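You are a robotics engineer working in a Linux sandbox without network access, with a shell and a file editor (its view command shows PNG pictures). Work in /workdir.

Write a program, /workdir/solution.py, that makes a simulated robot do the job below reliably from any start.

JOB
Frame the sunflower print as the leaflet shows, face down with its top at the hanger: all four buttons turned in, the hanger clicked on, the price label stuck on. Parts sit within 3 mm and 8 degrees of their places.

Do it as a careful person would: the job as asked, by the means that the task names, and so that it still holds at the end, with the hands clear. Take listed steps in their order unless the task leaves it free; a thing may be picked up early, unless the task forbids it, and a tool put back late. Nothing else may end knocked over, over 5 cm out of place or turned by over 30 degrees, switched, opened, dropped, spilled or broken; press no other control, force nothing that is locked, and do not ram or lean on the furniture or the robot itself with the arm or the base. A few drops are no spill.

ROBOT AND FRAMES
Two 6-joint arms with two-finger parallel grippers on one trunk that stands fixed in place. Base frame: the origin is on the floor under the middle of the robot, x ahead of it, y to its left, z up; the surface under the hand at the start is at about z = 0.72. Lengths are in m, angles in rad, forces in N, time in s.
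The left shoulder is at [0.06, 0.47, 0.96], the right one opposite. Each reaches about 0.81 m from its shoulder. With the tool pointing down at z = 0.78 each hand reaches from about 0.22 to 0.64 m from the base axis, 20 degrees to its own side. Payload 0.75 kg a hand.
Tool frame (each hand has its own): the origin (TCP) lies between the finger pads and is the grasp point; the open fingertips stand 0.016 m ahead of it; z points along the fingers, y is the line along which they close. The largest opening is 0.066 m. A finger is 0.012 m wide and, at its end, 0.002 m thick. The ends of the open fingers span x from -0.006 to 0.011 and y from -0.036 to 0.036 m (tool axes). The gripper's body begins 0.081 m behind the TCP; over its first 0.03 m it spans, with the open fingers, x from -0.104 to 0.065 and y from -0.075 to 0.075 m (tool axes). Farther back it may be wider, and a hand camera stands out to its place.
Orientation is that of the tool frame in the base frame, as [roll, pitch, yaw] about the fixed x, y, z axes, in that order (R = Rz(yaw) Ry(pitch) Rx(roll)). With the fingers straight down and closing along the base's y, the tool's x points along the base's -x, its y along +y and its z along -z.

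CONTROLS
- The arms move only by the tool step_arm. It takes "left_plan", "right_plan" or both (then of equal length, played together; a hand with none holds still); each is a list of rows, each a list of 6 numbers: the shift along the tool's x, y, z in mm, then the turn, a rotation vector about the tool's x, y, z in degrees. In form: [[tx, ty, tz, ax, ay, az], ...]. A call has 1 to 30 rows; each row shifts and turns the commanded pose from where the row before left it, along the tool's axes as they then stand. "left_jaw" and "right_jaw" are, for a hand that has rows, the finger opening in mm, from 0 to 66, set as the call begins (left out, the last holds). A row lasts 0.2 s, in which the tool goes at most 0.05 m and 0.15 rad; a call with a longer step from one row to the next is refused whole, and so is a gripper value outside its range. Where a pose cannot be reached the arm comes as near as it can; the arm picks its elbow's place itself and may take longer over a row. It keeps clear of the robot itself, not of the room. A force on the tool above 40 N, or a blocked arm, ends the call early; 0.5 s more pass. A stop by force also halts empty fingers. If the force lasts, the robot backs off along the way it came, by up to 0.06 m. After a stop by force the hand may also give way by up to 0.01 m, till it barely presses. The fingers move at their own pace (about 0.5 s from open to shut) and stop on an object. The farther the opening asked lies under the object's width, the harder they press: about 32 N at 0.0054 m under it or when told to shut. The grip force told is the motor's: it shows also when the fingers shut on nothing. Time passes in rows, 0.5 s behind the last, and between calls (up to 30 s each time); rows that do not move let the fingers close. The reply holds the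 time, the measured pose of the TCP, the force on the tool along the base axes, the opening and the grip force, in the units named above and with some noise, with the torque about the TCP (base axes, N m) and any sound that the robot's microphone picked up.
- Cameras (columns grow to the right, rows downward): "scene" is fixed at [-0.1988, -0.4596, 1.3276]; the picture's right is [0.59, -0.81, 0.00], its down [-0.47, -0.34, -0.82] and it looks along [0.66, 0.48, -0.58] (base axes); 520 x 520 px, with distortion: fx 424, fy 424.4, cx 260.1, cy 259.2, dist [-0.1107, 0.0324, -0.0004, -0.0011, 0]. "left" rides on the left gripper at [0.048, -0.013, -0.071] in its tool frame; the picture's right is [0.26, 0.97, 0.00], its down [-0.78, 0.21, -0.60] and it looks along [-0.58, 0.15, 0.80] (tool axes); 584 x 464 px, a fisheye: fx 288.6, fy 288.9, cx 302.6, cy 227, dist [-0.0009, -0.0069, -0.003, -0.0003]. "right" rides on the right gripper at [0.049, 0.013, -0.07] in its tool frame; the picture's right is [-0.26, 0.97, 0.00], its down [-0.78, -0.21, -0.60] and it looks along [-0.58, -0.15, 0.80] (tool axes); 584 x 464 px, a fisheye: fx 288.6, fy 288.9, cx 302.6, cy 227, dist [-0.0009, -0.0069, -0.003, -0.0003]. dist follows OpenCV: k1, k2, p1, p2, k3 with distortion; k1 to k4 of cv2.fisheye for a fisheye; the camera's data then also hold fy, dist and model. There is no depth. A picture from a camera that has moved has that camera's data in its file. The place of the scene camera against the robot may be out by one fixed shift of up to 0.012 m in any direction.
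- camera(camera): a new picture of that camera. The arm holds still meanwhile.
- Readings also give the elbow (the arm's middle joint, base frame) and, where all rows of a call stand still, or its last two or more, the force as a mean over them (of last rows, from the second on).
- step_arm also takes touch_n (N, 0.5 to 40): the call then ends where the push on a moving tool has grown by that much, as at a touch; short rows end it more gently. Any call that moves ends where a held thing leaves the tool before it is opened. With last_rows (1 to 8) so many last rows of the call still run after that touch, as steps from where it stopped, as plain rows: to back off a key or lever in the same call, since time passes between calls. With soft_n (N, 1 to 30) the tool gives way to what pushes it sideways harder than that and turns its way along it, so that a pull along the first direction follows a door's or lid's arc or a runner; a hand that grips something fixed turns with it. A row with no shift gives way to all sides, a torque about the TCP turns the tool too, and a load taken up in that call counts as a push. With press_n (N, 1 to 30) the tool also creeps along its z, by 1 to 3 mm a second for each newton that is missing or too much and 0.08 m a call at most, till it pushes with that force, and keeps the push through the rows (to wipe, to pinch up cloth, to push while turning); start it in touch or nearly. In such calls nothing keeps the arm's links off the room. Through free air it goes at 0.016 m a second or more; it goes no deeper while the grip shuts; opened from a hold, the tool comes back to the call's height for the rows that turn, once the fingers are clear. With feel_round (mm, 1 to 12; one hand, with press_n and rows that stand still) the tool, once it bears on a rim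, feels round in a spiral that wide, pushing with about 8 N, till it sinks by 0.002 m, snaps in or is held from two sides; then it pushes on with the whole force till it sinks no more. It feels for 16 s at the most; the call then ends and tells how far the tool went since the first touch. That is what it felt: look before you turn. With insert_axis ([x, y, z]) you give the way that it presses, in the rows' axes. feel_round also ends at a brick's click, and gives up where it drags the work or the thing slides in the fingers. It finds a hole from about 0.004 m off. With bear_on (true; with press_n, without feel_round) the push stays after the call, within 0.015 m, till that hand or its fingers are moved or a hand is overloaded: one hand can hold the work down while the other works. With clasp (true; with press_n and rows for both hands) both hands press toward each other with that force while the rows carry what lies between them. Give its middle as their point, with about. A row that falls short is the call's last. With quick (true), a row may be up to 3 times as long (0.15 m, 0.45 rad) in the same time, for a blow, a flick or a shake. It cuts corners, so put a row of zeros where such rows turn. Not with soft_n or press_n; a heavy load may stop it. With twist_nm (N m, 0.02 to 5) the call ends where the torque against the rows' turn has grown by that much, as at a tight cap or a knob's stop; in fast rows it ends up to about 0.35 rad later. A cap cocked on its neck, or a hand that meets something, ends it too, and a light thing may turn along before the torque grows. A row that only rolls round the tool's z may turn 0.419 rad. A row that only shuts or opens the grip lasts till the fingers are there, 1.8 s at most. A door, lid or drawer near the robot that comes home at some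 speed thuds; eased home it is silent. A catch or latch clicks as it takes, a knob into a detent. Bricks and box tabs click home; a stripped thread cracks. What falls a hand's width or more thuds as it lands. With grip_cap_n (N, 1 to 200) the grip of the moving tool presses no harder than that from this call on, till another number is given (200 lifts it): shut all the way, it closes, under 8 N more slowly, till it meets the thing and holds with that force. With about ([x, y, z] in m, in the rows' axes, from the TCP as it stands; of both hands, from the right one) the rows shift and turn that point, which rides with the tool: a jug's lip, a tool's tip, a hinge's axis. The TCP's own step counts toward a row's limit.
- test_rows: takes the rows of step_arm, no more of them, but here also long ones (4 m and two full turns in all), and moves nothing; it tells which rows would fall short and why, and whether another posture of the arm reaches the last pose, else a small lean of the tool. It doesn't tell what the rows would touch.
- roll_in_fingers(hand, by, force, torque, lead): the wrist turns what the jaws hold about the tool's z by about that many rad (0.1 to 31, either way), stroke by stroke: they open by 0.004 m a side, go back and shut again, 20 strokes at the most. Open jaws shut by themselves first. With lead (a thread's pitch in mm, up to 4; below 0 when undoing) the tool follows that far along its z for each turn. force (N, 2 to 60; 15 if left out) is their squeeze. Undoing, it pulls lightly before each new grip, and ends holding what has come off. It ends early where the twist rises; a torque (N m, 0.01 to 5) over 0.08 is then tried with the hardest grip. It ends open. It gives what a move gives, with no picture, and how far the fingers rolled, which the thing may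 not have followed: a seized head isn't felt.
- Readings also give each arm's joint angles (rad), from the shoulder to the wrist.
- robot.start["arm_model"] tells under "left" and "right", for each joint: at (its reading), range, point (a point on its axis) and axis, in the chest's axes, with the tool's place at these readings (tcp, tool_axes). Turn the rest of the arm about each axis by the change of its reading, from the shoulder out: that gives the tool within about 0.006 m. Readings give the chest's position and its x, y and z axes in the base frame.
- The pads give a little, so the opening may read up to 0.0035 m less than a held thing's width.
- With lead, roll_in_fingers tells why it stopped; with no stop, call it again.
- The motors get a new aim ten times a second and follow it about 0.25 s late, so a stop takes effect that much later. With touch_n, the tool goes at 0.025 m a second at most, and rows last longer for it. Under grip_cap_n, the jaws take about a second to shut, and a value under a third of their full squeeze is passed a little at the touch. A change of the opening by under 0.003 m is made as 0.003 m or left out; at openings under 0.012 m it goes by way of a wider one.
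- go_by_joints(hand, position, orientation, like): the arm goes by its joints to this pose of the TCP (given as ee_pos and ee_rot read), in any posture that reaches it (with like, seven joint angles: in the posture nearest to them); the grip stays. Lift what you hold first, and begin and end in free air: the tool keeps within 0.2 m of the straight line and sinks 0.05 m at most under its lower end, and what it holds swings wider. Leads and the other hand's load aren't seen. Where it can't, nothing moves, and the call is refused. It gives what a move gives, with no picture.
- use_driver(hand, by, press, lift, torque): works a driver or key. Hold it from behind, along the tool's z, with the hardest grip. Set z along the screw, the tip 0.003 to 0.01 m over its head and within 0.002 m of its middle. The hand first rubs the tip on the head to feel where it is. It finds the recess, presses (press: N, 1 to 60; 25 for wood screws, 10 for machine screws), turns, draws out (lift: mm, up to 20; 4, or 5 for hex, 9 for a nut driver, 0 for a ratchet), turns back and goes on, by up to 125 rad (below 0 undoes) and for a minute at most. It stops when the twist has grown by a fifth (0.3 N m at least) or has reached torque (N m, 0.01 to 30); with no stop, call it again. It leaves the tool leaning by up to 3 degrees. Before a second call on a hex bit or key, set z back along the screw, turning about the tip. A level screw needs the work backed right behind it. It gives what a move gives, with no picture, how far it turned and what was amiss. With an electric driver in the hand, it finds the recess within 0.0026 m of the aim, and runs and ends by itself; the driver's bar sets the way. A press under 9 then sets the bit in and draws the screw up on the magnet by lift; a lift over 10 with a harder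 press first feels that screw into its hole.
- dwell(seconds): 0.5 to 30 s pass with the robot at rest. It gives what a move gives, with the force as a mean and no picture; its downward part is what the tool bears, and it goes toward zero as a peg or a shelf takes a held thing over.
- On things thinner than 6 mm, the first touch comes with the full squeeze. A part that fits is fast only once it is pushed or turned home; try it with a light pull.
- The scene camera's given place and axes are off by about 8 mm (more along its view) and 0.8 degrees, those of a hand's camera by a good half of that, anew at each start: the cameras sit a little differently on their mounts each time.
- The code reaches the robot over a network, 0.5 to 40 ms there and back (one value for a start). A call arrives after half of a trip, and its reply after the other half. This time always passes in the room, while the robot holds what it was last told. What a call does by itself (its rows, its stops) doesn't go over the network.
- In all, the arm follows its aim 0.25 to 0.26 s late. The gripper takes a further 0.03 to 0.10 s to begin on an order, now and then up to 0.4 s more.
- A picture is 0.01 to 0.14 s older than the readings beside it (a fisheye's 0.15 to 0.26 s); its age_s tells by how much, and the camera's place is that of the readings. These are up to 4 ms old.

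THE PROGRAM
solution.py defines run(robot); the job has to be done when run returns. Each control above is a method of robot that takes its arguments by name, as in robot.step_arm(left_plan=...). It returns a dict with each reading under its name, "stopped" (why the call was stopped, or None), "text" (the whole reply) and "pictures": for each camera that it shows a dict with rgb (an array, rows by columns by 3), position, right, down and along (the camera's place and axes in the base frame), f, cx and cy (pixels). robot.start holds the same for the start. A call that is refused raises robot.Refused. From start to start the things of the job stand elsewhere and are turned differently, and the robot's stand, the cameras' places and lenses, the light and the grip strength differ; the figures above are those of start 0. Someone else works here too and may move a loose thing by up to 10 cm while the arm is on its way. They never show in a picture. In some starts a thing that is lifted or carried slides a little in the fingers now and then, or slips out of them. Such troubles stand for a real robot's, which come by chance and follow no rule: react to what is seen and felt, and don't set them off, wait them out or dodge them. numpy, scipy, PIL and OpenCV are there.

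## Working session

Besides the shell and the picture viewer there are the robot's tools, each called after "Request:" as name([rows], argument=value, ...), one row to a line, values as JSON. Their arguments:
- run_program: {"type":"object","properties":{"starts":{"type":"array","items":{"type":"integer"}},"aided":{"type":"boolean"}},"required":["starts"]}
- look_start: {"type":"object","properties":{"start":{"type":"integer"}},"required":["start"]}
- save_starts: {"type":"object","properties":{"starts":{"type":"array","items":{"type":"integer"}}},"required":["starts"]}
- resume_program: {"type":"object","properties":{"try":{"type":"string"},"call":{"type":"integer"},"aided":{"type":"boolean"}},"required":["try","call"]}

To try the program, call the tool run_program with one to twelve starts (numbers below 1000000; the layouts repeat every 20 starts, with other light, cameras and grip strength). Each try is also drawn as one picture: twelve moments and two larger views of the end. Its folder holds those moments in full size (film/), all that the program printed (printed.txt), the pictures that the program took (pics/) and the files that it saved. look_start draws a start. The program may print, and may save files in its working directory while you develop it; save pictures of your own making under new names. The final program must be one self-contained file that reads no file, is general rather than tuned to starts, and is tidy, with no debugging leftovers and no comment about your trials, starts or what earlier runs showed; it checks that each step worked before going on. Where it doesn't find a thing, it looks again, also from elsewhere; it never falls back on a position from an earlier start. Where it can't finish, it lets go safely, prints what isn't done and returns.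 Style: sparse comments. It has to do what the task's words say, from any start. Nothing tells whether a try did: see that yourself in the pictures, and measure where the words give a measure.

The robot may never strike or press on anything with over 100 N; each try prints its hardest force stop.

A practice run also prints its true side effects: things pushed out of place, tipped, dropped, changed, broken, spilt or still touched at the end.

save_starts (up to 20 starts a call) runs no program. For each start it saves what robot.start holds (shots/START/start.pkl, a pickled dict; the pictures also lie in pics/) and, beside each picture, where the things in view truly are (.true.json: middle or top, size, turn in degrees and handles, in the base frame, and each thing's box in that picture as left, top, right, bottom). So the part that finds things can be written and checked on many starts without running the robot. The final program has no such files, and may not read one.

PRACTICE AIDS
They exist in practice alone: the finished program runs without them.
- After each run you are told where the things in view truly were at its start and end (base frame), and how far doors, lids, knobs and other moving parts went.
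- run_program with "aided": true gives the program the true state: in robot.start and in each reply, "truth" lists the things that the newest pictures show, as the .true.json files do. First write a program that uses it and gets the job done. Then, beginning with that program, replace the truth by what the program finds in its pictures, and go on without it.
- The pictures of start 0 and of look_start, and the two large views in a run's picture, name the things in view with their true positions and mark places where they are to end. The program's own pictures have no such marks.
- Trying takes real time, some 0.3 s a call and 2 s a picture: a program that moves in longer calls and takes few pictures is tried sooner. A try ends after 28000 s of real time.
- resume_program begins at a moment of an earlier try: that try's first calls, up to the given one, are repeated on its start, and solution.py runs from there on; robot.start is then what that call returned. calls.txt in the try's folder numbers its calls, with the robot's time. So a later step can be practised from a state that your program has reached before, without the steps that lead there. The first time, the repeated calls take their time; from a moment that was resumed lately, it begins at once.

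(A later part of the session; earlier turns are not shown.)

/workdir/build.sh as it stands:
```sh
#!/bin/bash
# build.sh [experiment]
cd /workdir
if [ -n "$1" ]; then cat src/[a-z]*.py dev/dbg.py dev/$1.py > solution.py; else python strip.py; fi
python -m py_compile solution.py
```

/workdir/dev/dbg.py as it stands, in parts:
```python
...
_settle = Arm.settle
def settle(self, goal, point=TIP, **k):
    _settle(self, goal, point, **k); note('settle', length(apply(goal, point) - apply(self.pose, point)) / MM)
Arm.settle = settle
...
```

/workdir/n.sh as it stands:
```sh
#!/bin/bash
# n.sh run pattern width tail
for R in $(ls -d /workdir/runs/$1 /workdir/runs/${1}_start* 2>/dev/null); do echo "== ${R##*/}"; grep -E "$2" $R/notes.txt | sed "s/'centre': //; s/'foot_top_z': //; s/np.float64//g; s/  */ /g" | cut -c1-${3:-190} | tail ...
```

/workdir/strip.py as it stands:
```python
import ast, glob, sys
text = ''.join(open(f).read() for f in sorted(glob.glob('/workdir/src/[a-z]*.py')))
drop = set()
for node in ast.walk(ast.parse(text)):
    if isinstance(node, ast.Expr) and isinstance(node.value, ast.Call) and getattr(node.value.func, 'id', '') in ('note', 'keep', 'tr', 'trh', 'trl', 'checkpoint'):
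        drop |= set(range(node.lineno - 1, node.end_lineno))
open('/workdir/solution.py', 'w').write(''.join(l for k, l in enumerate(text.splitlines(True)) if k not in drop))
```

Request:
run_program(starts=[110,111,112,113,114,115,116,117,118,119], aided=true)

```text
start 110: the program ran to its end; ended at 182 s after 68 calls; force stops 0; side effects: framing glass is still touched; picture: runs/058_start110/film.png
truly, at the start (base frame, m): picture frame middle [0.447, -0.045, 0.728], turned -76.0 degrees; glass pane middle [0.445, 0.341, 0.802], turned -117.0 degrees; window mat middle [0.486, -0.366, 0.802], turned -77.0 degrees; sunflower print middle [0.619, 0.321, 0.802], turned -86.0 degrees; backing board middle [0.618, -0.327, 0.802], turned -67.0 degrees; price label middle [0.284, -0.335, 0.795], turned -74.0 degrees; picture hanger middle [0.283, 0.167, 0.725], turned 175.0 degrees; label feeder middle [0.327, -0.323, 0.757], turned -74.0 degrees; left turn button middle [0.435, 0.014, 0.741], turned to 0.0 degrees (shut 0.0, open 90.0); top turn button middle [0.377, -0.116, 0.741], turned to 0.0 degrees (shut 0.0, open 90.0); sheet holder middle [0.484, -0.366, 0.731], turned -77.0 degrees; right turn button middle [0.46, -0.105, 0.741], turned to 0.0 degrees (shut 0.0, open 90.0); hanger block middle [0.34, 0.29, 0.729], turned -90.0 degrees; sheet holder middle [0.446, 0.341, 0.731], turned -117.0 degrees; sheet holder middle [0.618, -0.327, 0.731], turned -67.0 degrees
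truly, at the end (base frame, m): picture frame middle [0.403, -0.006, 0.728], turned -90.0 degrees; glass pane middle [0.405, -0.005, 0.781], turned -91.0 degrees; window mat middle [0.486, -0.366, 0.802], turned -77.0 degrees; sunflower print middle [0.619, 0.321, 0.802], turned -86.0 degrees; backing board middle [0.618, -0.327, 0.802], turned -67.0 degrees; price label middle [0.284, -0.335, 0.795], turned -74.0 degrees; picture hanger middle [0.283, 0.167, 0.725], turned 175.0 degrees; top turn button middle [0.317, -0.057, 0.741], turned to 0.0 degrees (shut 0.0, open 90.0); left turn button middle [0.405, 0.054, 0.741], turned to 0.0 degrees (shut 0.0, open 90.0); right turn button middle [0.4, -0.067, 0.741], turned to 0.0 degrees (shut 0.0, open 90.0); bottom turn button middle [0.489, 0.013, 0.741], turned to 0.0 degrees (shut 0.0, open 90.0); label feeder middle [0.327, -0.323, 0.757], turned -74.0 degrees; hanger block middle [0.34, 0.29, 0.729], turned -90.0 degrees; sheet holder middle [0.484, -0.366, 0.731], turned -77.0 degrees; sheet holder middle [0.618, -0.327, 0.731], turned -67.0 degrees; framing leaflet middle [0.795, 0.007, 0.853], turned -88.0 degrees
truly, parts that move: left turn button turns from 0 (shut) to 90 (open) degrees: 0 at the start, 0 to 0 on the way, 0 at the end; top turn button turns from 0 (shut) to 90 (open) degrees: 0 at the start, 0 to 0 on the way, 0 at the end; right turn button turns from 0 (shut) to 90 (open) degrees: 0 at the start, 0 to 0 on the way, 0 at the end; bottom turn button turns from 0 (shut) to 90 (open) degrees: 0 at the start, 0 to 0 on the way, 0 at the end

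start 111: the program ran to its end; ended at 186 s after 70 calls; force stops 0; side effects: framing glass is still touched; picture: runs/058_start111/film.png
truly, at the start (base frame, m): picture frame middle [0.402, -0.059, 0.728], turned -96.0 degrees; glass pane middle [0.466, 0.332, 0.802], turned -76.0 degrees; window mat middle [0.538, -0.272, 0.802], turned -103.0 degrees; sunflower print middle [0.563, 0.32, 0.802], turned -90.0 degrees; backing board middle [0.653, -0.287, 0.802], turned -70.0 degrees; price label middle [0.269, -0.266, 0.795], turned -93.0 degrees; picture hanger middle [0.381, 0.207, 0.725], turned 115.0 degrees; left turn button middle [0.411, 0.002, 0.741], turned to 0.0 degrees (shut 0.0, open 90.0); label feeder middle [0.315, -0.268, 0.757], turned -93.0 degrees; top turn button middle [0.311, -0.101, 0.741], turned to 0.0 degrees (shut 0.0, open 90.0); right turn button middle [0.393, -0.119, 0.741], turned to 0.0 degrees (shut 0.0, open 90.0); bottom turn button middle [0.489, -0.048, 0.741], turned to 0.0 degrees (shut 0.0, open 90.0); sheet holder middle [0.537, -0.272, 0.731], turned -103.0 degrees; hanger block middle [0.34, 0.29, 0.729], turned -90.0 degrees; sheet holder middle [0.467, 0.332, 0.731], turned -76.0 degrees; sheet holder middle [0.653, -0.287, 0.731], turned -70.0 degrees
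truly, at the end (base frame, m): picture frame middle [0.399, -0.001, 0.728], turned -91.0 degrees; glass pane middle [0.404, 0.0, 0.783], turned -91.0 degrees; window mat middle [0.538, -0.272, 0.802], turned -103.0 degrees; sunflower print middle [0.563, 0.32, 0.802], turned -90.0 degrees; backing board middle [0.653, -0.287, 0.802], turned -70.0 degrees; price label middle [0.269, -0.266, 0.795], turned -93.0 degrees; picture hanger middle [0.381, 0.207, 0.725], turned 115.0 degrees; top turn button middle [0.313, -0.052, 0.741], turned to 0.0 degrees (shut 0.0, open 90.0); left turn button middle [0.402, 0.059, 0.741], turned to 0.0 degrees (shut 0.0, open 90.0); right turn button middle [0.396, -0.062, 0.741], turned to 0.0 degrees (shut 0.0, open 90.0); bottom turn button middle [0.485, 0.017, 0.741], turned to 0.0 degrees (shut 0.0, open 90.0); sheet holder middle [0.537, -0.272, 0.731], turned -103.0 degrees; label feeder middle [0.315, -0.268, 0.757], turned -93.0 degrees; hanger block middle [0.34, 0.29, 0.729], turned -90.0 degrees; sheet holder middle [0.653, -0.287, 0.731], turned -70.0 degrees; framing leaflet middle [0.738, 0.05, 0.853], turned -96.0 degrees
truly, parts that move: left turn button turns from 0 (shut) to 90 (open) degrees: 0 at the start, 0 to 0 on the way, 0 at the end; top turn button turns from 0 (shut) to 90 (open) degrees: 0 at the start, 0 to 0 on the way, 0 at the end; right turn button turns from 0 (shut) to 90 (open) degrees: 0 at the start, 0 to 0 on the way, 0 at the end; bottom turn button turns from 0 (shut) to 90 (open) degrees: 0 at the start, 0 to 0 on the way, 0 at the end

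start 112: the program ran to its end; ended at 168 s after 65 calls; force stops 0; side effects: framing glass is still touched; picture: runs/058_start112/film.png
truly, at the start (base frame, m): picture frame middle [0.444, 0.016, 0.728], turned -47.0 degrees; glass pane middle [0.43, 0.39, 0.802], turned -81.0 degrees; window mat middle [0.538, -0.258, 0.802], turned -101.0 degrees; sunflower print middle [0.586, 0.358, 0.802], turned -74.0 degrees; backing board middle [0.673, -0.202, 0.802], turned -65.0 degrees; price label middle [0.324, -0.27, 0.795], turned -100.0 degrees; picture hanger middle [0.344, 0.17, 0.725], turned -170.0 degrees; label feeder middle [0.369, -0.278, 0.757], turned -100.0 degrees; left turn button middle [0.404, 0.062, 0.741], turned to 0.0 degrees (shut 0.0, open 90.0); bottom turn button middle [0.493, 0.089, 0.741], turned to 0.0 degrees (shut 0.0, open 90.0); sheet holder middle [0.536, -0.258, 0.731], turned -101.0 degrees; top turn button middle [0.416, -0.08, 0.741], turned to 0.0 degrees (shut 0.0, open 90.0); right turn button middle [0.483, -0.03, 0.741], turned to 0.0 degrees (shut 0.0, open 90.0); hanger block middle [0.34, 0.34, 0.729], turned -90.0 degrees; sheet holder middle [0.673, -0.202, 0.731], turned -65.0 degrees; sheet holder middle [0.431, 0.391, 0.731], turned -81.0 degrees
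truly, at the end (base frame, m): picture frame middle [0.411, 0.003, 0.728], turned -89.0 degrees; glass pane middle [0.415, 0.005, 0.782], turned -88.0 degrees; window mat middle [0.538, -0.258, 0.802], turned -101.0 degrees; sunflower print middle [0.586, 0.358, 0.802], turned -74.0 degrees; backing board middle [0.673, -0.202, 0.802], turned -65.0 degrees; price label middle [0.324, -0.27, 0.795], turned -100.0 degrees; picture hanger middle [0.344, 0.17, 0.725], turned -170.0 degrees; top turn button middle [0.326, -0.051, 0.741], turned to 0.0 degrees (shut 0.0, open 90.0); right turn button middle [0.41, -0.058, 0.741], turned to 0.0 degrees (shut 0.0, open 90.0); left turn button middle [0.411, 0.064, 0.741], turned to 0.0 degrees (shut 0.0, open 90.0); bottom turn button middle [0.496, 0.025, 0.741], turned to 0.0 degrees (shut 0.0, open 90.0); sheet holder middle [0.536, -0.258, 0.731], turned -101.0 degrees; label feeder middle [0.369, -0.278, 0.757], turned -100.0 degrees; sheet holder middle [0.673, -0.202, 0.731], turned -65.0 degrees; hanger block middle [0.34, 0.34, 0.729], turned -90.0 degrees; framing leaflet middle [0.79, 0.104, 0.853], turned -88.0 degrees
truly, parts that move: left turn button turns from 0 (shut) to 90 (open) degrees: 0 at the start, 0 to 0 on the way, 0 at the end; bottom turn button turns from 0 (shut) to 90 (open) degrees: 0 at the start, 0 to 0 on the way, 0 at the end; top turn button turns from 0 (shut) to 90 (open) degrees: 0 at the start, 0 to 0 on the way, 0 at the end; right turn button turns from 0 (shut) to 90 (open) degrees: 0 at the start, 0 to 0 on the way, 0 at the end

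start 113: the program ran to its end; ended at 184 s after 71 calls; force stops 0; side effects: framing glass is still touched; picture: runs/058_start113/film.png
truly, at the start (base frame, m): picture frame middle [0.389, -0.052, 0.728], turned -92.0 degrees; glass pane middle [0.464, 0.325, 0.802], turned -95.0 degrees; window mat middle [0.522, -0.262, 0.802], turned -108.0 degrees; sunflower print middle [0.587, 0.413, 0.802], turned -66.0 degrees; backing board middle [0.68, -0.269, 0.802], turned -79.0 degrees; price label middle [0.297, -0.309, 0.795], turned -60.0 degrees; picture hanger middle [0.408, 0.113, 0.725], turned -156.0 degrees; label feeder middle [0.337, -0.286, 0.757], turned -60.0 degrees; left turn button middle [0.393, 0.009, 0.741], turned to 0.0 degrees (shut 0.0, open 90.0); top turn button middle [0.301, -0.101, 0.741], turned to 0.0 degrees (shut 0.0, open 90.0); sheet holder middle [0.521, -0.261, 0.731], turned -108.0 degrees; right turn button middle [0.385, -0.112, 0.741], turned to 0.0 degrees (shut 0.0, open 90.0); bottom turn button middle [0.475, -0.035, 0.741], turned to 0.0 degrees (shut 0.0, open 90.0); hanger block middle [0.34, 0.34, 0.729], turned -90.0 degrees; sheet holder middle [0.68, -0.269, 0.731], turned -79.0 degrees
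truly, at the end (base frame, m): picture frame middle [0.4, -0.002, 0.728], turned -91.0 degrees; glass pane middle [0.406, -0.001, 0.783], turned -91.0 degrees; window mat middle [0.522, -0.262, 0.802], turned -108.0 degrees; sunflower print middle [0.587, 0.413, 0.802], turned -66.0 degrees; backing board middle [0.68, -0.269, 0.802], turned -79.0 degrees; price label middle [0.297, -0.309, 0.795], turned -60.0 degrees; picture hanger middle [0.408, 0.113, 0.725], turned -156.0 degrees; top turn button middle [0.314, -0.053, 0.741], turned to 0.0 degrees (shut 0.0, open 90.0); left turn button middle [0.403, 0.058, 0.741], turned to 0.0 degrees (shut 0.0, open 90.0); right turn button middle [0.398, -0.063, 0.741], turned to 0.0 degrees (shut 0.0, open 90.0); bottom turn button middle [0.486, 0.017, 0.741], turned to 0.0 degrees (shut 0.0, open 90.0); sheet holder middle [0.521, -0.261, 0.731], turned -108.0 degrees; label feeder middle [0.337, -0.286, 0.757], turned -60.0 degrees; framing leaflet middle [0.725, 0.045, 0.853], turned -90.0 degrees; sheet holder middle [0.68, -0.269, 0.731], turned -79.0 degrees; hanger block middle [0.34, 0.34, 0.729], turned -90.0 degrees
truly, parts that move: left turn button turns from 0 (shut) to 90 (open) degrees: 0 at the start, 0 to 0 on the way, 0 at the end; top turn button turns from 0 (shut) to 90 (open) degrees: 0 at the start, 0 to 0 on the way, 0 at the end; right turn button turns from 0 (shut) to 90 (open) degrees: 0 at the start, 0 to 0 on the way, 0 at the end; bottom turn button turns from 0 (shut) to 90 (open) degrees: 0 at the start, 0 to 0 on the way, 0 at the end

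start 114: the program ran to its end; ended at 200 s after 80 calls; force stops 0; side effects: framing glass is still touched; picture: runs/058_start114/film.png
truly, at the start (base frame, m): picture frame middle [0.465, 0.079, 0.728], turned -122.0 degrees; glass pane middle [0.513, 0.316, 0.802], turned -81.0 degrees; window mat middle [0.535, -0.262, 0.802], turned -93.0 degrees; sunflower print middle [0.685, 0.36, 0.802], turned -79.0 degrees; backing board middle [0.715, -0.259, 0.802], turned -103.0 degrees; price label middle [0.349, -0.265, 0.795], turned -121.0 degrees; picture hanger middle [0.334, 0.241, 0.725], turned 89.0 degrees; top turn button middle [0.365, 0.08, 0.741], turned to 0.0 degrees (shut 0.0, open 90.0); right turn button middle [0.431, 0.029, 0.741], turned to 0.0 degrees (shut 0.0, open 90.0); left turn button middle [0.499, 0.13, 0.741], turned to 0.0 degrees (shut 0.0, open 90.0); label feeder middle [0.388, -0.288, 0.757], turned -121.0 degrees; bottom turn button middle [0.548, 0.051, 0.741], turned to 0.0 degrees (shut 0.0, open 90.0); sheet holder middle [0.533, -0.262, 0.731], turned -93.0 degrees; hanger block middle [0.39, 0.34, 0.729], turned -90.0 degrees; sheet holder middle [0.515, 0.316, 0.731], turned -81.0 degrees; framing leaflet middle [0.744, 0.054, 0.853], turned -86.0 degrees
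truly, at the end (base frame, m): picture frame middle [0.402, 0.001, 0.728], turned -90.0 degrees; glass pane middle [0.408, 0.0, 0.783], turned -90.0 degrees; window mat middle [0.535, -0.262, 0.802], turned -93.0 degrees; sunflower print middle [0.685, 0.36, 0.802], turned -79.0 degrees; backing board middle [0.715, -0.259, 0.802], turned -103.0 degrees; price label middle [0.349, -0.265, 0.795], turned -121.0 degrees; picture hanger middle [0.334, 0.241, 0.725], turned 89.0 degrees; top turn button middle [0.317, -0.051, 0.741], turned to 0.0 degrees (shut 0.0, open 90.0); right turn button middle [0.401, -0.059, 0.741], turned to 0.0 degrees (shut 0.0, open 90.0); left turn button middle [0.404, 0.062, 0.741], turned to 0.0 degrees (shut 0.0, open 90.0); bottom turn button middle [0.488, 0.022, 0.741], turned to 0.0 degrees (shut 0.0, open 90.0); sheet holder middle [0.533, -0.262, 0.731], turned -93.0 degrees; label feeder middle [0.388, -0.288, 0.757], turned -121.0 degrees; framing leaflet middle [0.744, 0.054, 0.853], turned -86.0 degrees; sheet holder middle [0.715, -0.259, 0.731], turned -103.0 degrees; hanger block middle [0.39, 0.34, 0.729], turned -90.0 degrees
truly, parts that move: top turn button turns from 0 (shut) to 90 (open) degrees: 0 at the start, 0 to 0 on the way, 0 at the end; right turn button turns from 0 (shut) to 90 (open) degrees: 0 at the start, 0 to 0 on the way, 0 at the end; left turn button turns from 0 (shut) to 90 (open) degrees: 0 at the start, 0 to 0 on the way, 0 at the end; bottom turn button turns from 0 (shut) to 90 (open) degrees: 0 at the start, 0 to 0 on the way, 0 at the end

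start 115: the program ran to its end; ended at 179 s after 69 calls; force stops 0; side effects: framing glass is still touched; picture: runs/058_start115/film.png
truly, at the start (base frame, m): picture frame middle [0.494, 0.07, 0.728], turned -51.0 degrees; glass pane middle [0.469, 0.365, 0.802], turned -91.0 degrees; window mat middle [0.546, -0.289, 0.802], turned -70.0 degrees; sunflower print middle [0.574, 0.339, 0.802], turned -86.0 degrees; backing board middle [0.68, -0.171, 0.802], turned -59.0 degrees; picture hanger middle [0.322, 0.352, 0.725], turned 114.0 degrees; left turn button middle [0.458, 0.119, 0.741], turned to 0.0 degrees (shut 0.0, open 90.0); hanger block middle [0.39, 0.34, 0.729], turned -90.0 degrees; bottom turn button middle [0.549, 0.14, 0.741], turned to 0.0 degrees (shut 0.0, open 90.0); sheet holder middle [0.47, 0.365, 0.731], turned -91.0 degrees; right turn button middle [0.531, 0.022, 0.741], turned to 0.0 degrees (shut 0.0, open 90.0); top turn button middle [0.46, -0.024, 0.741], turned to 0.0 degrees (shut 0.0, open 90.0); sheet holder middle [0.576, 0.339, 0.731], turned -86.0 degrees
truly, at the end (base frame, m): picture frame middle [0.407, 0.0, 0.728], turned -89.0 degrees; glass pane middle [0.411, 0.001, 0.783], turned -89.0 degrees; window mat middle [0.546, -0.289, 0.802], turned -70.0 degrees; sunflower print middle [0.574, 0.339, 0.802], turned -86.0 degrees; backing board middle [0.68, -0.171, 0.802], turned -59.0 degrees; price label middle [0.326, -0.27, 0.795], turned -111.0 degrees; picture hanger middle [0.322, 0.352, 0.725], turned 114.0 degrees; top turn button middle [0.322, -0.053, 0.741], turned to 0.0 degrees (shut 0.0, open 90.0); right turn button middle [0.406, -0.061, 0.741], turned to 0.0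 degrees (shut 0.0, open 90.0); left turn button middle [0.408, 0.061, 0.741], turned to 0.0 degrees (shut 0.0, open 90.0); bottom turn button middle [0.492, 0.021, 0.741], turned to 0.0 degrees (shut 0.0, open 90.0); label feeder middle [0.368, -0.286, 0.757], turned -111.0 degrees; sheet holder middle [0.544, -0.29, 0.731], turned -70.0 degrees; sheet holder middle [0.68, -0.171, 0.731], turned -59.0 degrees; hanger block middle [0.39, 0.34, 0.729], turned -90.0 degrees; sheet holder middle [0.469, 0.365, 0.731], turned -91.0 degrees
truly, parts that move: left turn button turns from 0 (shut) to 90 (open) degrees: 0 at the start, 0 to 0 on the way, 0 at the end; bottom turn button turns from 0 (shut) to 90 (open) degrees: 0 at the start, 0 to 0 on the way, 0 at the end; right turn button turns from 0 (shut) to 90 (open) degrees: 0 at the start, 0 to 0 on the way, 0 at the end; top turn button turns from 0 (shut) to 90 (open) degrees: 0 at the start, 0 to 0 on the way, 0 at the end

start 116: the program ran to its end; ended at 189 s after 75 calls; force stops 0; side effects: framing glass is still touched; picture: runs/058_start116/film.png
truly, at the start (base frame, m): picture frame middle [0.399, -0.059, 0.728], turned -91.0 degrees; glass pane middle [0.465, 0.305, 0.802], turned -79.0 degrees; window mat middle [0.481, -0.313, 0.802], turned -97.0 degrees; sunflower print middle [0.579, 0.359, 0.802], turned -87.0 degrees; backing board middle [0.613, -0.28, 0.802], turned -55.0 degrees; price label middle [0.294, -0.341, 0.795], turned -66.0 degrees; picture hanger middle [0.383, 0.189, 0.725], turned 18.0 degrees; label feeder middle [0.335, -0.322, 0.757], turned -66.0 degrees; left turn button middle [0.401, 0.002, 0.741], turned to 0.0 degrees (shut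 0.0, open 90.0); sheet holder middle [0.479, -0.313, 0.731], turned -97.0 degrees; bottom turn button middle [0.485, -0.039, 0.741], turned to 0.0 degrees (shut 0.0, open 90.0); top turn button middle [0.313, -0.11, 0.741], turned to 0.0 degrees (shut 0.0, open 90.0); right turn button middle [0.396, -0.119, 0.741], turned to 0.0 degrees (shut 0.0, open 90.0); hanger block middle [0.34, 0.29, 0.729], turned -90.0 degrees; sheet holder middle [0.613, -0.28, 0.731], turned -55.0 degrees; sheet holder middle [0.467, 0.305, 0.731], turned -79.0 degrees
truly, at the end (base frame, m): picture frame middle [0.398, 0.004, 0.728], turned -90.0 degrees; glass pane middle [0.402, 0.004, 0.784], turned -90.0 degrees; window mat middle [0.481, -0.313, 0.802], turned -97.0 degrees; sunflower print middle [0.579, 0.359, 0.802], turned -87.0 degrees; backing board middle [0.613, -0.28, 0.802], turned -55.0 degrees; price label middle [0.294, -0.341, 0.795], turned -66.0 degrees; picture hanger middle [0.383, 0.189, 0.725], turned 18.0 degrees; top turn button middle [0.313, -0.048, 0.741], turned to 0.0 degrees (shut 0.0, open 90.0); left turn button middle [0.401, 0.065, 0.741], turned to 0.0 degrees (shut 0.0, open 90.0); right turn button middle [0.396, -0.056, 0.741], turned to 0.0 degrees (shut 0.0, open 90.0); bottom turn button middle [0.484, 0.024, 0.741], turned to 0.0 degrees (shut 0.0, open 90.0); sheet holder middle [0.479, -0.313, 0.731], turned -97.0 degrees; label feeder middle [0.335, -0.322, 0.757], turned -66.0 degrees; hanger block middle [0.34, 0.29, 0.729], turned -90.0 degrees; sheet holder middle [0.613, -0.28, 0.731], turned -55.0 degrees; sheet holder middle [0.466, 0.305, 0.731], turned -80.0 degrees
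truly, parts that move: left turn button turns from 0 (shut) to 90 (open) degrees: 0 at the start, 0 to 0 on the way, 0 at the end; bottom turn button turns from 0 (shut) to 90 (open) degrees: 0 at the start, 0 to 0 on the way, 0 at the end; top turn button turns from 0 (shut) to 90 (open) degrees: 0 at the start, 0 to 0 on the way, 0 at the end; right turn button turns from 0 (shut) to 90 (open) degrees: 0 at the start, 0 to 0 on the way, 0 at the end

start 117: the program ran to its end; ended at 193 s after 73 calls; force stops 0; side effects: framing glass is still touched; picture: runs/058_start117/film.png
truly, at the start (base frame, m): picture frame middle [0.445, -0.052, 0.728], turned -66.0 degrees; glass pane middle [0.446, 0.35, 0.802], turned -121.0 degrees; window mat middle [0.444, -0.316, 0.802], turned -61.0 degrees; sunflower print middle [0.565, 0.314, 0.802], turned -87.0 degrees; backing board middle [0.661, -0.25, 0.802], turned -117.0 degrees; price label middle [0.249, -0.332, 0.795], turned -90.0 degrees; picture hanger middle [0.399, 0.235, 0.725], turned 56.0 degrees; left turn button middle [0.422, 0.004, 0.741], turned to 0.0 degrees (shut 0.0, open 90.0); sheet holder middle [0.442, -0.317, 0.731], turned -61.0 degrees; label feeder middle [0.294, -0.332, 0.757], turned -90.0 degrees; top turn button middle [0.389, -0.135, 0.741], turned to 0.0 degrees (shut 0.0, open 90.0); bottom turn button middle [0.515, 0.002, 0.741], turned to 0.0 degrees (shut 0.0, open 90.0); right turn button middle [0.468, -0.108, 0.741], turned to 0.0 degrees (shut 0.0, open 90.0); hanger block middle [0.34, 0.29, 0.729], turned -90.0 degrees; sheet holder middle [0.661, -0.25, 0.731], turned -117.0 degrees; sheet holder middle [0.447, 0.349, 0.731], turned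 -121.0 degrees
truly, at the end (base frame, m): picture frame middle [0.401, -0.001, 0.728], turned -89.0 degrees; glass pane middle [0.406, 0.0, 0.783], turned -90.0 degrees; window mat middle [0.444, -0.316, 0.802], turned -61.0 degrees; sunflower print middle [0.565, 0.314, 0.802], turned -87.0 degrees; backing board middle [0.661, -0.25, 0.802], turned -117.0 degrees; price label middle [0.249, -0.332, 0.795], turned -90.0 degrees; picture hanger middle [0.399, 0.235, 0.725], turned 56.0 degrees; top turn button middle [0.316, -0.054, 0.741], turned to 0.0 degrees (shut 0.0, open 90.0); right turn button middle [0.4, -0.062, 0.741], turned to 0.0 degrees (shut 0.0, open 90.0); left turn button middle [0.402, 0.06, 0.741], turned to 0.0 degrees (shut 0.0, open 90.0); bottom turn button middle [0.486, 0.02, 0.741], turned to 0.0 degrees (shut 0.0, open 90.0); sheet holder middle [0.442, -0.317, 0.731], turned -61.0 degrees; sheet holder middle [0.661, -0.25, 0.731], turned -117.0 degrees; label feeder middle [0.294, -0.332, 0.757], turned -90.0 degrees; hanger block middle [0.34, 0.29, 0.729], turned -90.0 degrees; framing leaflet middle [0.741, 0.102, 0.853], turned -89.0 degrees
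truly, parts that move: left turn button turns from 0 (shut) to 90 (open) degrees: 0 at the start, 0 to 0 on the way, 0 at the end; top turn button turns from 0 (shut) to 90 (open) degrees: 0 at the start, 0 to 0 on the way, 0 at the end; bottom turn button turns from 0 (shut) to 90 (open) degrees: 0 at the start, 0 to 0 on the way, 0 at the end; right turn button turns from 0 (shut) to 90 (open) degrees: 0 at the start, 0 to 0 on the way, 0 at the end

start 118: the program ran to its end; ended at 182 s after 69 calls; force stops 0; side effects: framing glass is still touched; picture: runs/058_start118/film.png
truly, at the start (base frame, m): picture frame middle [0.441, -0.001, 0.728], turned -81.0 degrees; glass pane middle [0.418, 0.304, 0.802], turned -90.0 degrees; window mat middle [0.503, -0.298, 0.802], turned -102.0 degrees; sunflower print middle [0.54, 0.337, 0.802], turned -98.0 degrees; backing board middle [0.609, -0.335, 0.802], turned -85.0 degrees; price label middle [0.313, -0.345, 0.795], turned -106.0 degrees; picture hanger middle [0.282, 0.314, 0.725], turned -15.0 degrees; left turn button middle [0.434, 0.059, 0.741], turned to 0.0 degrees (shut 0.0, open 90.0); top turn button middle [0.364, -0.066, 0.741], turned to 0.0 degrees (shut 0.0, open 90.0); right turn button middle [0.448, -0.062, 0.741], turned to 0.0 degrees (shut 0.0, open 90.0); hanger block middle [0.34, 0.29, 0.729], turned -90.0 degrees; bottom turn button middle [0.522, 0.031, 0.741], turned to 0.0 degrees (shut 0.0, open 90.0); sheet holder middle [0.419, 0.304, 0.731], turned -90.0 degrees; label feeder middle [0.357, -0.358, 0.757], turned -106.0 degrees
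truly, at the end (base frame, m): picture frame middle [0.414, 0.004, 0.728], turned -90.0 degrees; glass pane middle [0.418, 0.005, 0.783], turned -90.0 degrees; window mat middle [0.503, -0.298, 0.802], turned -102.0 degrees; sunflower print middle [0.54, 0.337, 0.802], turned -98.0 degrees; backing board middle [0.609, -0.335, 0.802], turned -85.0 degrees; price label middle [0.313, -0.345, 0.795], turned -106.0 degrees; picture hanger middle [0.282, 0.314, 0.725], turned -15.0 degrees; top turn button middle [0.328, -0.048, 0.741], turned to 0.0 degrees (shut 0.0, open 90.0); left turn button middle [0.416, 0.064, 0.741], turned to 0.0 degrees (shut 0.0, open 90.0); right turn button middle [0.412, -0.057, 0.741], turned to 0.0 degrees (shut 0.0, open 90.0); bottom turn button middle [0.499, 0.023, 0.741], turned to 0.0 degrees (shut 0.0, open 90.0); sheet holder middle [0.502, -0.298, 0.731], turned -102.0 degrees; hanger block middle [0.34, 0.29, 0.729], turned -90.0 degrees; sheet holder middle [0.418, 0.304, 0.731], turned -91.0 degrees; framing leaflet middle [0.756, 0.011, 0.853], turned -98.0 degrees; label feeder middle [0.357, -0.358, 0.757], turned -106.0 degrees
truly, parts that move: left turn button turns from 0 (shut) to 90 (open) degrees: 0 at the start, 0 to 0 on the way, 0 at the end; top turn button turns from 0 (shut) to 90 (open) degrees: 0 at the start, 0 to 0 on the way, 0 at the end; right turn button turns from 0 (shut) to 90 (open) degrees: 0 at the start, 0 to 0 on the way, 0 at the end; bottom turn button turns from 0 (shut) to 90 (open) degrees: 0 at the start, 0 to 0 on the way, 0 at the end

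start 119: the program ran to its end; ended at 189 s after 68 calls; force stops 0; side effects: framing glass is still touched; picture: runs/058_start119/film.png
truly, at the start (base frame, m): picture frame middle [0.454, -0.065, 0.728], turned -101.0 degrees; glass pane middle [0.437, 0.348, 0.802], turned -107.0 degrees; window mat middle [0.535, -0.314, 0.802], turned -99.0 degrees; sunflower print middle [0.557, 0.366, 0.802], turned -102.0 degrees; backing board middle [0.67, -0.32, 0.802], turned -128.0 degrees; price label middle [0.264, -0.357, 0.795], turned -92.0 degrees; picture hanger middle [0.375, 0.193, 0.725], turned -47.0 degrees; label feeder middle [0.31, -0.359, 0.757], turned -92.0 degrees; top turn button middle [0.359, -0.099, 0.741], turned to 0.0 degrees (shut 0.0, open 90.0); sheet holder middle [0.533, -0.314, 0.731], turned -99.0 degrees; left turn button middle [0.468, -0.006, 0.741], turned to 0.0 degrees (shut 0.0, open 90.0); right turn button middle [0.44, -0.124, 0.741], turned to 0.0 degrees (shut 0.0, open 90.0); hanger block middle [0.34, 0.29, 0.729], turned -90.0 degrees; bottom turn button middle [0.542, -0.063, 0.741], turned to 0.0 degrees (shut 0.0, open 90.0); sheet holder middle [0.67, -0.32, 0.731], turned -128.0 degrees
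truly, at the end (base frame, m): picture frame middle [0.395, -0.001, 0.728], turned -91.0 degrees; glass pane middle [0.399, -0.001, 0.783], turned -91.0 degrees; window mat middle [0.535, -0.314, 0.802], turned -99.0 degrees; sunflower print middle [0.557, 0.366, 0.802], turned -102.0 degrees; backing board middle [0.67, -0.32, 0.802], turned -128.0 degrees; price label middle [0.264, -0.357, 0.795], turned -92.0 degrees; picture hanger middle [0.375, 0.193, 0.725], turned -47.0 degrees; top turn button middle [0.309, -0.052, 0.741], turned to 0.0 degrees (shut 0.0, open 90.0); left turn button middle [0.398, 0.059, 0.741], turned to 0.0 degrees (shut 0.0, open 90.0); right turn button middle [0.392, -0.062, 0.741], turned to 0.0 degrees (shut 0.0, open 90.0); bottom turn button middle [0.481, 0.017, 0.741], turned to 0.0 degrees (shut 0.0, open 90.0); sheet holder middle [0.533, -0.314, 0.731], turned -99.0 degrees; hanger block middle [0.34, 0.29, 0.729], turned -90.0 degrees; label feeder middle [0.31, -0.359, 0.757], turned -92.0 degrees; sheet holder middle [0.67, -0.32, 0.731], turned -128.0 degrees; framing leaflet middle [0.761, 0.088, 0.853], turned -86.0 degrees
truly, parts that move: top turn button turns from 0 (shut) to 90 (open) degrees: 0 at the start, 0 to 0 on the way, 0 at the end; left turn button turns from 0 (shut) to 90 (open) degrees: 0 at the start, 0 to 0 on the way, 0 at the end; right turn button turns from 0 (shut) to 90 (open) degrees: 0 at the start, 0 to 0 on the way, 0 at the end; bottom turn button turns from 0 (shut) to 90 (open) degrees: 0 at the start, 0 to 0 on the way, 0 at the end
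```

```bash
cd /workdir && ./n.sh 058_start110 'CRASH|TROUBLE|watch|true' 260 5
```

```text
== 058_start110
[67 180s] watch [0.79 0.8 ] [ 2.5 -1.9 -1. 6.8 23.4 3.2] at [ 3.7 11. 81. ] frame [407. -0.4 719.1] -89.725
[67 180s] true in frame glass pane [ 3. 9. 80.] -2.000 30 [0.761, 0.839] [0.403, -0.006, 0.728] -90.000
[68 182s] CRASH TypeError settle() takes from 2 to 3 positional arguments but 4 were given [('run', 1977), ('attempt', 1917), ('bring_sheet', 1437), ('enter', 1412)]
```

```bash
cd /workdir && sed -i 's/^def settle(self, goal, point=TIP, \*\*k):/def settle(self, goal, point=TIP, *a, **k):/; s/_settle(self, goal, point, \*\*k)/_settle(self, goal, point, *a, **k)/' dev/dbg.py && ./build.sh full && rm -rf runs/058_* && df -h /workdir | tail -1
```

```text
/dev/vda        252G  5.8G   76G   8% /
```

Request:
run_program(starts=[112,114], aided=true)

```text
start 112: the program ran to its end; ended at 1100 s after 532 calls; force stops 0; side effects: none; picture: runs/059_start112/film.png
truly, at the start (base frame, m): picture frame middle [0.444, 0.016, 0.728], turned -47.0 degrees; glass pane middle [0.43, 0.39, 0.802], turned -81.0 degrees; window mat middle [0.538, -0.258, 0.802], turned -101.0 degrees; sunflower print middle [0.586, 0.358, 0.802], turned -74.0 degrees; backing board middle [0.673, -0.202, 0.802], turned -65.0 degrees; price label middle [0.324, -0.27, 0.795], turned -100.0 degrees; picture hanger middle [0.344, 0.17, 0.725], turned -170.0 degrees; label feeder middle [0.369, -0.278, 0.757], turned -100.0 degrees; left turn button middle [0.404, 0.062, 0.741], turned to 0.0 degrees (shut 0.0, open 90.0); bottom turn button middle [0.493, 0.089, 0.741], turned to 0.0 degrees (shut 0.0, open 90.0); sheet holder middle [0.536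, -0.258, 0.731], turned -101.0 degrees; top turn button middle [0.416, -0.08, 0.741], turned to 0.0 degrees (shut 0.0, open 90.0); right turn button middle [0.483, -0.03, 0.741], turned to 0.0 degrees (shut 0.0, open 90.0); hanger block middle [0.34, 0.34, 0.729], turned -90.0 degrees; sheet holder middle [0.673, -0.202, 0.731], turned -65.0 degrees; sheet holder middle [0.431, 0.391, 0.731], turned -81.0 degrees
truly, at the end (base frame, m): picture frame middle [0.43, -0.001, 0.728], turned -87.0 degrees; backing board middle [0.43, -0.001, 0.733], turned -87.0 degrees; price label middle [0.428, -0.001, 0.735], turned -89.0 degrees; picture hanger middle [0.339, -0.005, 0.738], turned 93.0 degrees; label feeder middle [0.368, -0.278, 0.757], turned -100.0 degrees; hanger block middle [0.34, 0.34, 0.729], turned -90.0 degrees; sheet holder middle [0.431, 0.391, 0.731], turned -80.0 degrees; sheet holder middle [0.525, -0.266, 0.731], turned -93.0 degrees; sheet holder middle [0.588, 0.359, 0.731], turned -74.0 degrees; top turn button middle [0.357, -0.046, 0.741], turned to 90.0 degrees (shut 0.0, open 90.0); right turn button middle [0.421, -0.052, 0.741], turned to 90.0 degrees (shut 0.0, open 90.0); left turn button middle [0.44, 0.051, 0.741], turned to 90.0 degrees (shut 0.0, open 90.0)
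truly, parts that move: left turn button turns from 0 (shut) to 90 (open) degrees: 0 at the start, 0 to 90 on the way, 90 at the end; bottom turn button turns from 0 (shut) to 90 (open) degrees: 0 at the start, 0 to 90 on the way, 90 at the end; top turn button turns from 0 (shut) to 90 (open) degrees: 0 at the start, 0 to 90 on the way, 90 at the end; right turn button turns from 0 (shut) to 90 (open) degrees: 0 at the start, 0 to 90 on the way, 90 at the end
Trying again, since the right arm cannot follow that line.
The print is framed.

start 114: the program ran to its end; ended at 1557 s after 598 calls; force stops 0; side effects: none; picture: runs/059_start114/film.png
truly, at the start (base frame, m): picture frame middle [0.465, 0.079, 0.728], turned -122.0 degrees; glass pane middle [0.513, 0.316, 0.802], turned -81.0 degrees; window mat middle [0.535, -0.262, 0.802], turned -93.0 degrees; sunflower print middle [0.685, 0.36, 0.802], turned -79.0 degrees; backing board middle [0.715, -0.259, 0.802], turned -103.0 degrees; price label middle [0.349, -0.265, 0.795], turned -121.0 degrees; picture hanger middle [0.334, 0.241, 0.725], turned 89.0 degrees; top turn button middle [0.365, 0.08, 0.741], turned to 0.0 degrees (shut 0.0, open 90.0); right turn button middle [0.431, 0.029, 0.741], turned to 0.0 degrees (shut 0.0, open 90.0); left turn button middle [0.499, 0.13, 0.741], turned to 0.0 degrees (shut 0.0, open 90.0); label feeder middle [0.388, -0.288, 0.757], turned -121.0 degrees; bottom turn button middle [0.548, 0.051, 0.741], turned to 0.0 degrees (shut 0.0, open 90.0); sheet holder middle [0.533, -0.262, 0.731], turned -93.0 degrees; hanger block middle [0.39, 0.34, 0.729], turned -90.0 degrees; sheet holder middle [0.515, 0.316, 0.731], turned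 -81.0 degrees; framing leaflet middle [0.744, 0.054, 0.853], turned -86.0 degrees
truly, at the end (base frame, m): picture frame middle [0.421, 0.005, 0.728], turned -68.0 degrees; sunflower print middle [0.422, 0.004, 0.731], turned -68.0 degrees; backing board middle [0.422, 0.004, 0.733], turned -68.0 degrees; price label middle [0.349, -0.265, 0.795], turned -121.0 degrees; picture hanger middle [0.334, 0.241, 0.725], turned 89.0 degrees; label feeder middle [0.388, -0.288, 0.757], turned -121.0 degrees; hanger block middle [0.39, 0.34, 0.729], turned -90.0 degrees; sheet holder middle [0.514, 0.317, 0.731], turned -81.0 degrees; sheet holder middle [0.533, -0.262, 0.731], turned -93.0 degrees; top turn button middle [0.366, -0.062, 0.741], turned to 90.0 degrees (shut 0.0, open 90.0); left turn button middle [0.413, 0.056, 0.741], turned to 90.0 degrees (shut 0.0, open 90.0); right turn button middle [0.429, -0.047, 0.741], turned to 90.0 degrees (shut 0.0, open 90.0)
truly, parts that move: top turn button turns from 0 (shut) to 90 (open) degrees: 0 at the start, 0 to 90 on the way, 90 at the end; right turn button turns from 0 (shut) to 90 (open) degrees: 0 at the start, 0 to 90 on the way, 90 at the end; left turn button turns from 0 (shut) to 90 (open) degrees: 0 at the start, 0 to 90 on the way, 90 at the end; bottom turn button turns from 0 (shut) to 90 (open) degrees: 0 at the start, 0 to 88.7 on the way, 88.7 at the end
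Trying again, since the holder of the sunflower print did not slide back.
Trying again, since the holder of the backing board did not slide back.
Trying again, since the frame did not come to its working place.
Trying again, since the frame did not come to its working place.
Trying again, since the frame did not come to its working place.
Stopped, since the frame did not come to its working place. Not done: clicking on the hanger, sticking on the label, the last check.
```

```bash
cd /workdir && ./n.sh 059_start114 'CRASH|TROUBLE|holder|best|inspect|NOT|coax|\] frame' 150 200 | cut -c1-140 | awk '/backing holder|holder of|TROUBLE|holder|best picture|inspect|NOT|coax/ || NR>60' | head -90
```

```text
[63 165s] holder [0.514, 0.317, 0.731] -81.000 0
[90 220s] inspect [0.98 1. ] [1. 1. 0.84 0.79 0.98 0.81] xy [-0.3 0.1] z [0.3 0.4 0.4 0.2] frame [407.3 -3.1 719.6]
[103 252s] holder [0.533, -0.262, 0.731] -93.000 0
[137 314s] inspect [0.99 0.9 ] [0.89 0.89 0.9 0.89 0.9 0.89] xy [0.3 0.1] z [1.6 1.4 0.7 0.9] frame [405.2 1. 719.7]
[147 344s] moved sheet holder16 [0.683, 0.36, 0.736] -78.0 -> [0.643, 0.354, 0.732] -78.0 tilt 2
[148 347s] holder [0.64, 0.353, 0.731] -78.000 0
[172 399s] inspect [1. 1.] [1. 1. 1. 1. 1. 1.] xy [0.3 0.6] z [0.3 0.6 0.8 0.5] frame [409.3 -1.4 719.7]
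[175 409s] holder 0.645 [0.6102 0.3319] -77.269 way [-10.7899 84.6546] -1.500
[175 409s] holder [0.64, 0.353, 0.731] -78.000 0
[175 409s] best holder of the sunflower print 0.385
[178 421s] moved sheet holder16 [0.64, 0.353, 0.731] -78.0 -> [0.672, 0.361, 0.731] -79.0 tilt 0
[181 428s] holder 0.709 [0.6377 0.3524] -78.769 way [ 1.7105 53.4217] 0.000
[181 428s] holder [0.673, 0.361, 0.731] -79.000 0
[181 428s] best holder of the sunflower print 0.406
[187 446s] holder 0.715 [0.6377 0.3539] -78.769 way [ 3.1818 53.1296] 0.000
[187 446s] holder [0.673, 0.361, 0.731] -79.000 0
[187 446s] best holder of the sunflower print 0.406
[192 459s] TROUBLE put_back the holder of the sunflower print did not slide back
[214 525s] holder [0.632, -0.238, 0.731] -104.000 0
[240 571s] inspect [0.86 1. ] [1. 1. 1. 1. 1. 1.] xy [-0. 0.3] z [ 1.2 -0.5 -1.3 0.3] frame [410. 1.3 720.3]
[243 583s] holder 0.877 [ 0.6354 -0.2382] -104.237 way [ 0.7378 87.0921] 0.000
[243 583s] holder [0.632, -0.238, 0.731] -104.000 0
[243 583s] best holder of the backing board 0.197
[247 599s] moved sheet holder17 [0.712, -0.258, 0.739] -104.0 -> [0.703, -0.25, 0.731] -103.0 tilt 0
[251 610s] holder 0.913 [ 0.6671 -0.2404] -104.237 way [ 6.4021 55.86 ] 0.000
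[251 610s] holder [0.703, -0.25, 0.731] -103.000 0
[251 610s] best holder of the backing board 0.225
[258 624s] holder 0.922 [ 0.6701 -0.2479] -104.237 way [-0.1298 51.1077] 0.000
[258 624s] holder [0.707, -0.251, 0.731] -104.000 0
[258 624s] best holder of the backing board 0.225
[263 635s] TROUBLE put_back the holder of the backing board did not slide back
[288 691s] best top button 0.616
[290 696s] frame 0.925 [0.82, 0.82] [411.2362 -5.2195 721.5683] -85.111
[299 711s] frame 0.905 [0.54, 0.54] [409.9279 -1.7268 721.0124] -82.495
[301 721s] best right button 0.489
[303 727s] frame 0.943 [0.36, 0.39] [411.3674 -2.2295 719.8453] -83.167
[316 745s] frame 0.885 [0.26, 0.83] [397.189 -4.2226 721.8586] -68.792
[324 757s] frame 0.926 [0.81, 0.82] [394.17 -4.926 721.6141] -62.925
[325 764s] best frame 0.560
[327 768s] frame 0.883 [0.96, 0.95] [393.4291 -5.9612 719.6471] -62.954
[332 782s] frame 0.916 [0.98, 0.98] [404.8981 6.9221 720.1595] -74.296
[333 787s] best left button 0.516
[336 796s] frame 0.876 [0.84, 0.84] [407.7148 6.7475 721.3337] -74.299
[346 812s] frame 0.967 [0.85, 0.84] [410.1676 5.437 720.0655] -70.518
[347 818s] best frame 0.301
[350 828s] frame 0.897 [0.53, 0.53] [409.6194 4.3411 719.913 ] -70.926
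[355 841s] frame 0.506 [0.06, 0.53] [425.3597 10.6663 719.7614] -70.542
[357 843s] frame 0.917 [0.07, 0.87] [411.4794 5.1848 719.8879] -70.661
[359 854s] best frame 0.298
[362 864s] frame 0.899 [0.53, 0.53] [410.2398 3.6936 719.7854] -70.806
[369 878s] frame 0.526 [0.07, 0.53] [427.69 10.6799 720.2023] -70.521
[371 881s] frame 0.926 [0.05, 0.99] [410.1638 4.7124 719.4113] -70.504
[373 891s] best frame 0.294
[376 901s] frame 0.898 [0.52, 0.52] [411.4071 4.7851 720.2494] -70.713
[385 918s] frame 0.578 [0.05, 0.47] [429.3554 8.3319 705.9978] -70.351
[387 928s] best frame 0.211
[390 938s] frame 0.911 [0.11, 0.52] [414.8869 3.2316 720.1618] -69.448
[396 952s] frame 0.617 [0.06, 0.91] [417.009 3.8287 719.8351] -68.952
[398 962s] best frame 0.296
[401 972s] frame 0.906 [0.53, 0.53] [416.7794 4.0629 720.1539] -69.359
[407 986s] frame 0.621 [0.05, 0.95] [417.9127 4.007 720.0874] -69.240
[409 996s] TROUBLE set_hanger the frame did not come to its working place
[412 1004s] frame 0.933 [0.83, 0.83] [419.1421 4.8149 720.5317] -68.999
[412 1004s] best frame 0.301
[417 1021s] frame 0.906 [0.52, 0.52] [417.5278 3.6379 719.9918] -69.192
[425 1036s] frame 0.647 [0.06, 0.89] [419.0081 4.9086 720.491 ] -69.161
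[427 1047s] best frame 0.301
[430 1057s] frame 0.902 [0.53, 0.53] [417.7882 3.7224 720.0897] -69.220
[437 1072s] frame 0.631 [0.05, 0.95] [418.8023 4.1466 719.8603] -69.135
[439 1082s] best frame 0.301
[442 1092s] frame 0.905 [0.52, 0.52] [418.7444 3.7958 720.0424] -69.234
[447 1104s] frame 0.647 [0.06, 0.97] [419.3622 4.8677 719.8257] -69.117
[449 1115s] best frame 0.299
[452 1125s] frame 0.903 [0.52, 0.52] [419.2661 3.6097 720.0379] -69.124
[457 1137s] frame 0.676 [0.07, 0.95] [420.278 5.3804 720.1559] -68.995
[459 1148s] best frame 0.301
[462 1158s] frame 0.901 [0.52, 0.52] [418.5673 3.7373 719.614 ] -68.899
[471 1174s] frame 0.674 [0.05, 0.97] [420.3631 4.7008 719.9018] -68.915
[473 1185s] TROUBLE set_hanger the frame did not come to its working place
[476 1192s] frame 0.928 [0.81, 0.88] [422.0432 5.2528 722.6633] -68.817
[476 1192s] best frame 0.301
[481 1210s] frame 0.900 [0.53, 0.53] [420.9918 4.3235 720.1525] -69.224
[487 1223s] frame 0.661 [0.05, 0.97] [420.1854 3.6017 719.7813] -69.073
[489 1234s] best frame 0.300
[492 1244s] frame 0.898 [0.52, 0.52] [422.279 2.6304 720.6671] -69.448
[501 1260s] frame 0.677 [0.05, 0.97] [420.6403 4.512 719.881 ] -68.627
[503 1270s] best frame 0.301
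[506 1281s] frame 0.903 [0.52, 0.52] [421.7545 2.9538 719.8875] -68.943
[511 1293s] frame 0.688 [0.07, 0.95] [421.2854 4.3819 719.9068] -68.937
[513 1304s] best frame 0.301
```

```bash
cd /workdir && ./n.sh 059_start112 'CRASH|TROUBLE|holder|best|inspect|NOT|coax|button|to seat|placed|label miss|hung|price label|scoop|label gap' 150 200 | cut -c1-130 | grep -v moved
```

```text
== 059_start112
[37 96s] best frame 0.285
[56 139s] best glass pane 104.143
[61 153s] holder [0.431, 0.391, 0.731] -80.000 0
[85 204s] inspect [0.99 1. ] [1. 1. 0.85 0.79 0.84 0.8 ] xy [-0.4 0.3] z [0.8 1. 0.3 0.1] frame [410. -1.7 720.3]
[88 216s] best window mat 104.457
[93 231s] holder [0.535, -0.258, 0.731] -101.000 0
[115 268s] TROUBLE seat_sheet the right arm cannot follow that line
[128 306s] inspect [0.89 0.83] [0.82 0.82 0.82 0.82 0.82 0.82] xy [ 0.1 -4.5] z [ 1.9 2.3 10. 9.6] frame [412.2 0.9 719.5]
[128 306s] best window mat 0.461
[135 327s] coax [-0. -1. -0.] 80.811 True [ -0.5227 -78.8073 16.7387] [ -0. -78.4277 16. ]
[141 342s] inspect [0.96 0.81] [0.81 0.81 0.81 0.81 0.81 0.81] xy [ 0.1 -1.8] z [1.9 2. 1.5 1.3] frame [411.5 1.1 719.4]
[145 354s] best sunflower print 104.117
[152 370s] holder [0.588, 0.359, 0.731] -74.000 0
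[182 427s] inspect [0.97 1. ] [1. 1. 1. 1. 1. 1.] xy [0.1 0.6] z [0.7 1.5 1.2 0.3] frame [415. -2.2 720.5]
[185 440s] best backing board 70.423
[198 465s] holder [0.608, -0.232, 0.731] -66.000 0
[228 514s] inspect [0.82 1. ] [1. 1. 1. 1. 1. 1.] xy [-0.3 1.2] z [-0.3 0.1 1.2 0.8] frame [414.8 0.7 719.6]
[231 524s] holder 0.883 [ 0.6017 -0.2326] -65.948 way [ 1.9811 72.7584] 0.000
[231 524s] holder [0.608, -0.232, 0.731] -66.000 0
[231 524s] best holder of the backing board 0.156
[238 538s] holder 0.876 [ 0.6562 -0.2105] -65.948 way [-0. 14.] 0.000
[238 538s] holder [0.661, -0.209, 0.731] -66.000 0
[238 538s] best bottom button 0.172
[241 549s] button bottom button 0.988 0.960 -0.420 true 0.000
[254 568s] button bottom button 1.000 0.902 90.013 true 90.000
[255 575s] best top button 0.645
[257 580s] button top button 0.996 1.000 -0.030 true 0.000
[273 601s] button top button 1.000 1.000 89.804 true 90.000
[275 611s] best right button 0.477
[277 616s] button right button 0.988 1.000 -0.501 true 0.000
[290 635s] button right button 1.000 0.952 90.003 true 90.000
[291 641s] best left button 0.484
[293 646s] button left button 0.992 1.000 0.308 true 0.000
[303 662s] button left button 1.000 1.000 0.171 true 0.100
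[318 691s] button left button 0.999 1.000 89.745 true 90.000
[320 699s] best frame 0.449
[403 830s] to seat [ -0.3 -0.4 1.9 -29. 2.2 6.5]
[408 836s] placed [0.96 0.98] [-0.2 -0.1 1.2 -4.7 14.8 3. ]
[408 836s] best spot to press 0.438
[426 874s] truth price label {[0.324, -0.27, 0.795], 'yaw': -100.0, 'tilt': 0, [0.795, 0.796]}
[426 874s] scoop 0.299 68.000
[428 879s] truth price label {[0.324, -0.27, 0.795], 'yaw': -100.0, 'tilt': 0, [0.795, 0.796]}
[438 898s] label gap 0.300
[438 898s] truth price label {[0.34, -0.274, 0.859], 'yaw': -101.0, 'tilt': 70, [0.823, 0.894]}
[443 912s] true in frame price label [ 3.5 13.7 70. ] 0.000 48 [0.762, 0.818] [0.486, 0.005, 0.728] -84.000
[446 919s] label miss 1.000 [-0.1286 2.2634] -0.517
[446 919s] true in frame price label [-0.4 6.1 24. ] 0.000 1 [0.735, 0.754] [0.485, 0.005, 0.728] -84.000
[450 931s] label miss 0.918 [-0.2896 -6.7031] -0.015
[450 931s] true in frame price label [-0.8 11.1 24. ] 0.000 1 [0.735, 0.754] [0.478, 0.003, 0.728] -84.000
[454 942s] label miss 0.932 [-0.4548 2.6219] 0.514
[454 942s] true in frame price label [-0.2 21.1 24. ] 0.000 0 [0.735, 0.753] [0.466, 0.001, 0.728] -85.000
[458 954s] label miss 0.918 [-0.3358 2.5008] 0.386
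[458 954s] true in frame price label [-0.5 21.1 24. ] 0.000 0 [0.735, 0.754] [0.45, 0.0, 0.728] -86.000
[462 966s] label miss 0.932 [0.0868 3.3776] 0.604
[462 966s] true in frame price label [-0.8 22.1 25. ] 0.000 2 [0.735, 0.754] [0.431, 0.0, 0.728] -87.000
[466 978s] label miss 1.000 [ 0.2321 -0.6665] -1.634
[466 978s] true in frame price label [ 0.2 3. 24. ] -2.000 1 [0.735, 0.754] [0.431, 0.0, 0.728] -87.000
[469 984s] best spot to press 0.187
[523 1068s] label miss 1.000 [ 0.669 -2.1237] -1.775
[523 1068s] true in frame price label [-0.1 -2. 15. ] -2.000 0 [0.735, 0.735] [0.43, -0.001, 0.728] -87.000
[527 1085s] hung True 1.000
[527 1085s] button bottom button 0.795 0.741 94.159 true 90.000
[527 1085s] button top button 0.874 0.774 93.602 true 90.000
[527 1085s] button right button 0.899 0.755 90.260 true 90.000
[527 1085s] button left button 0.885 0.569 90.496 true 90.000
[532 1100s] hung True 1.000
```

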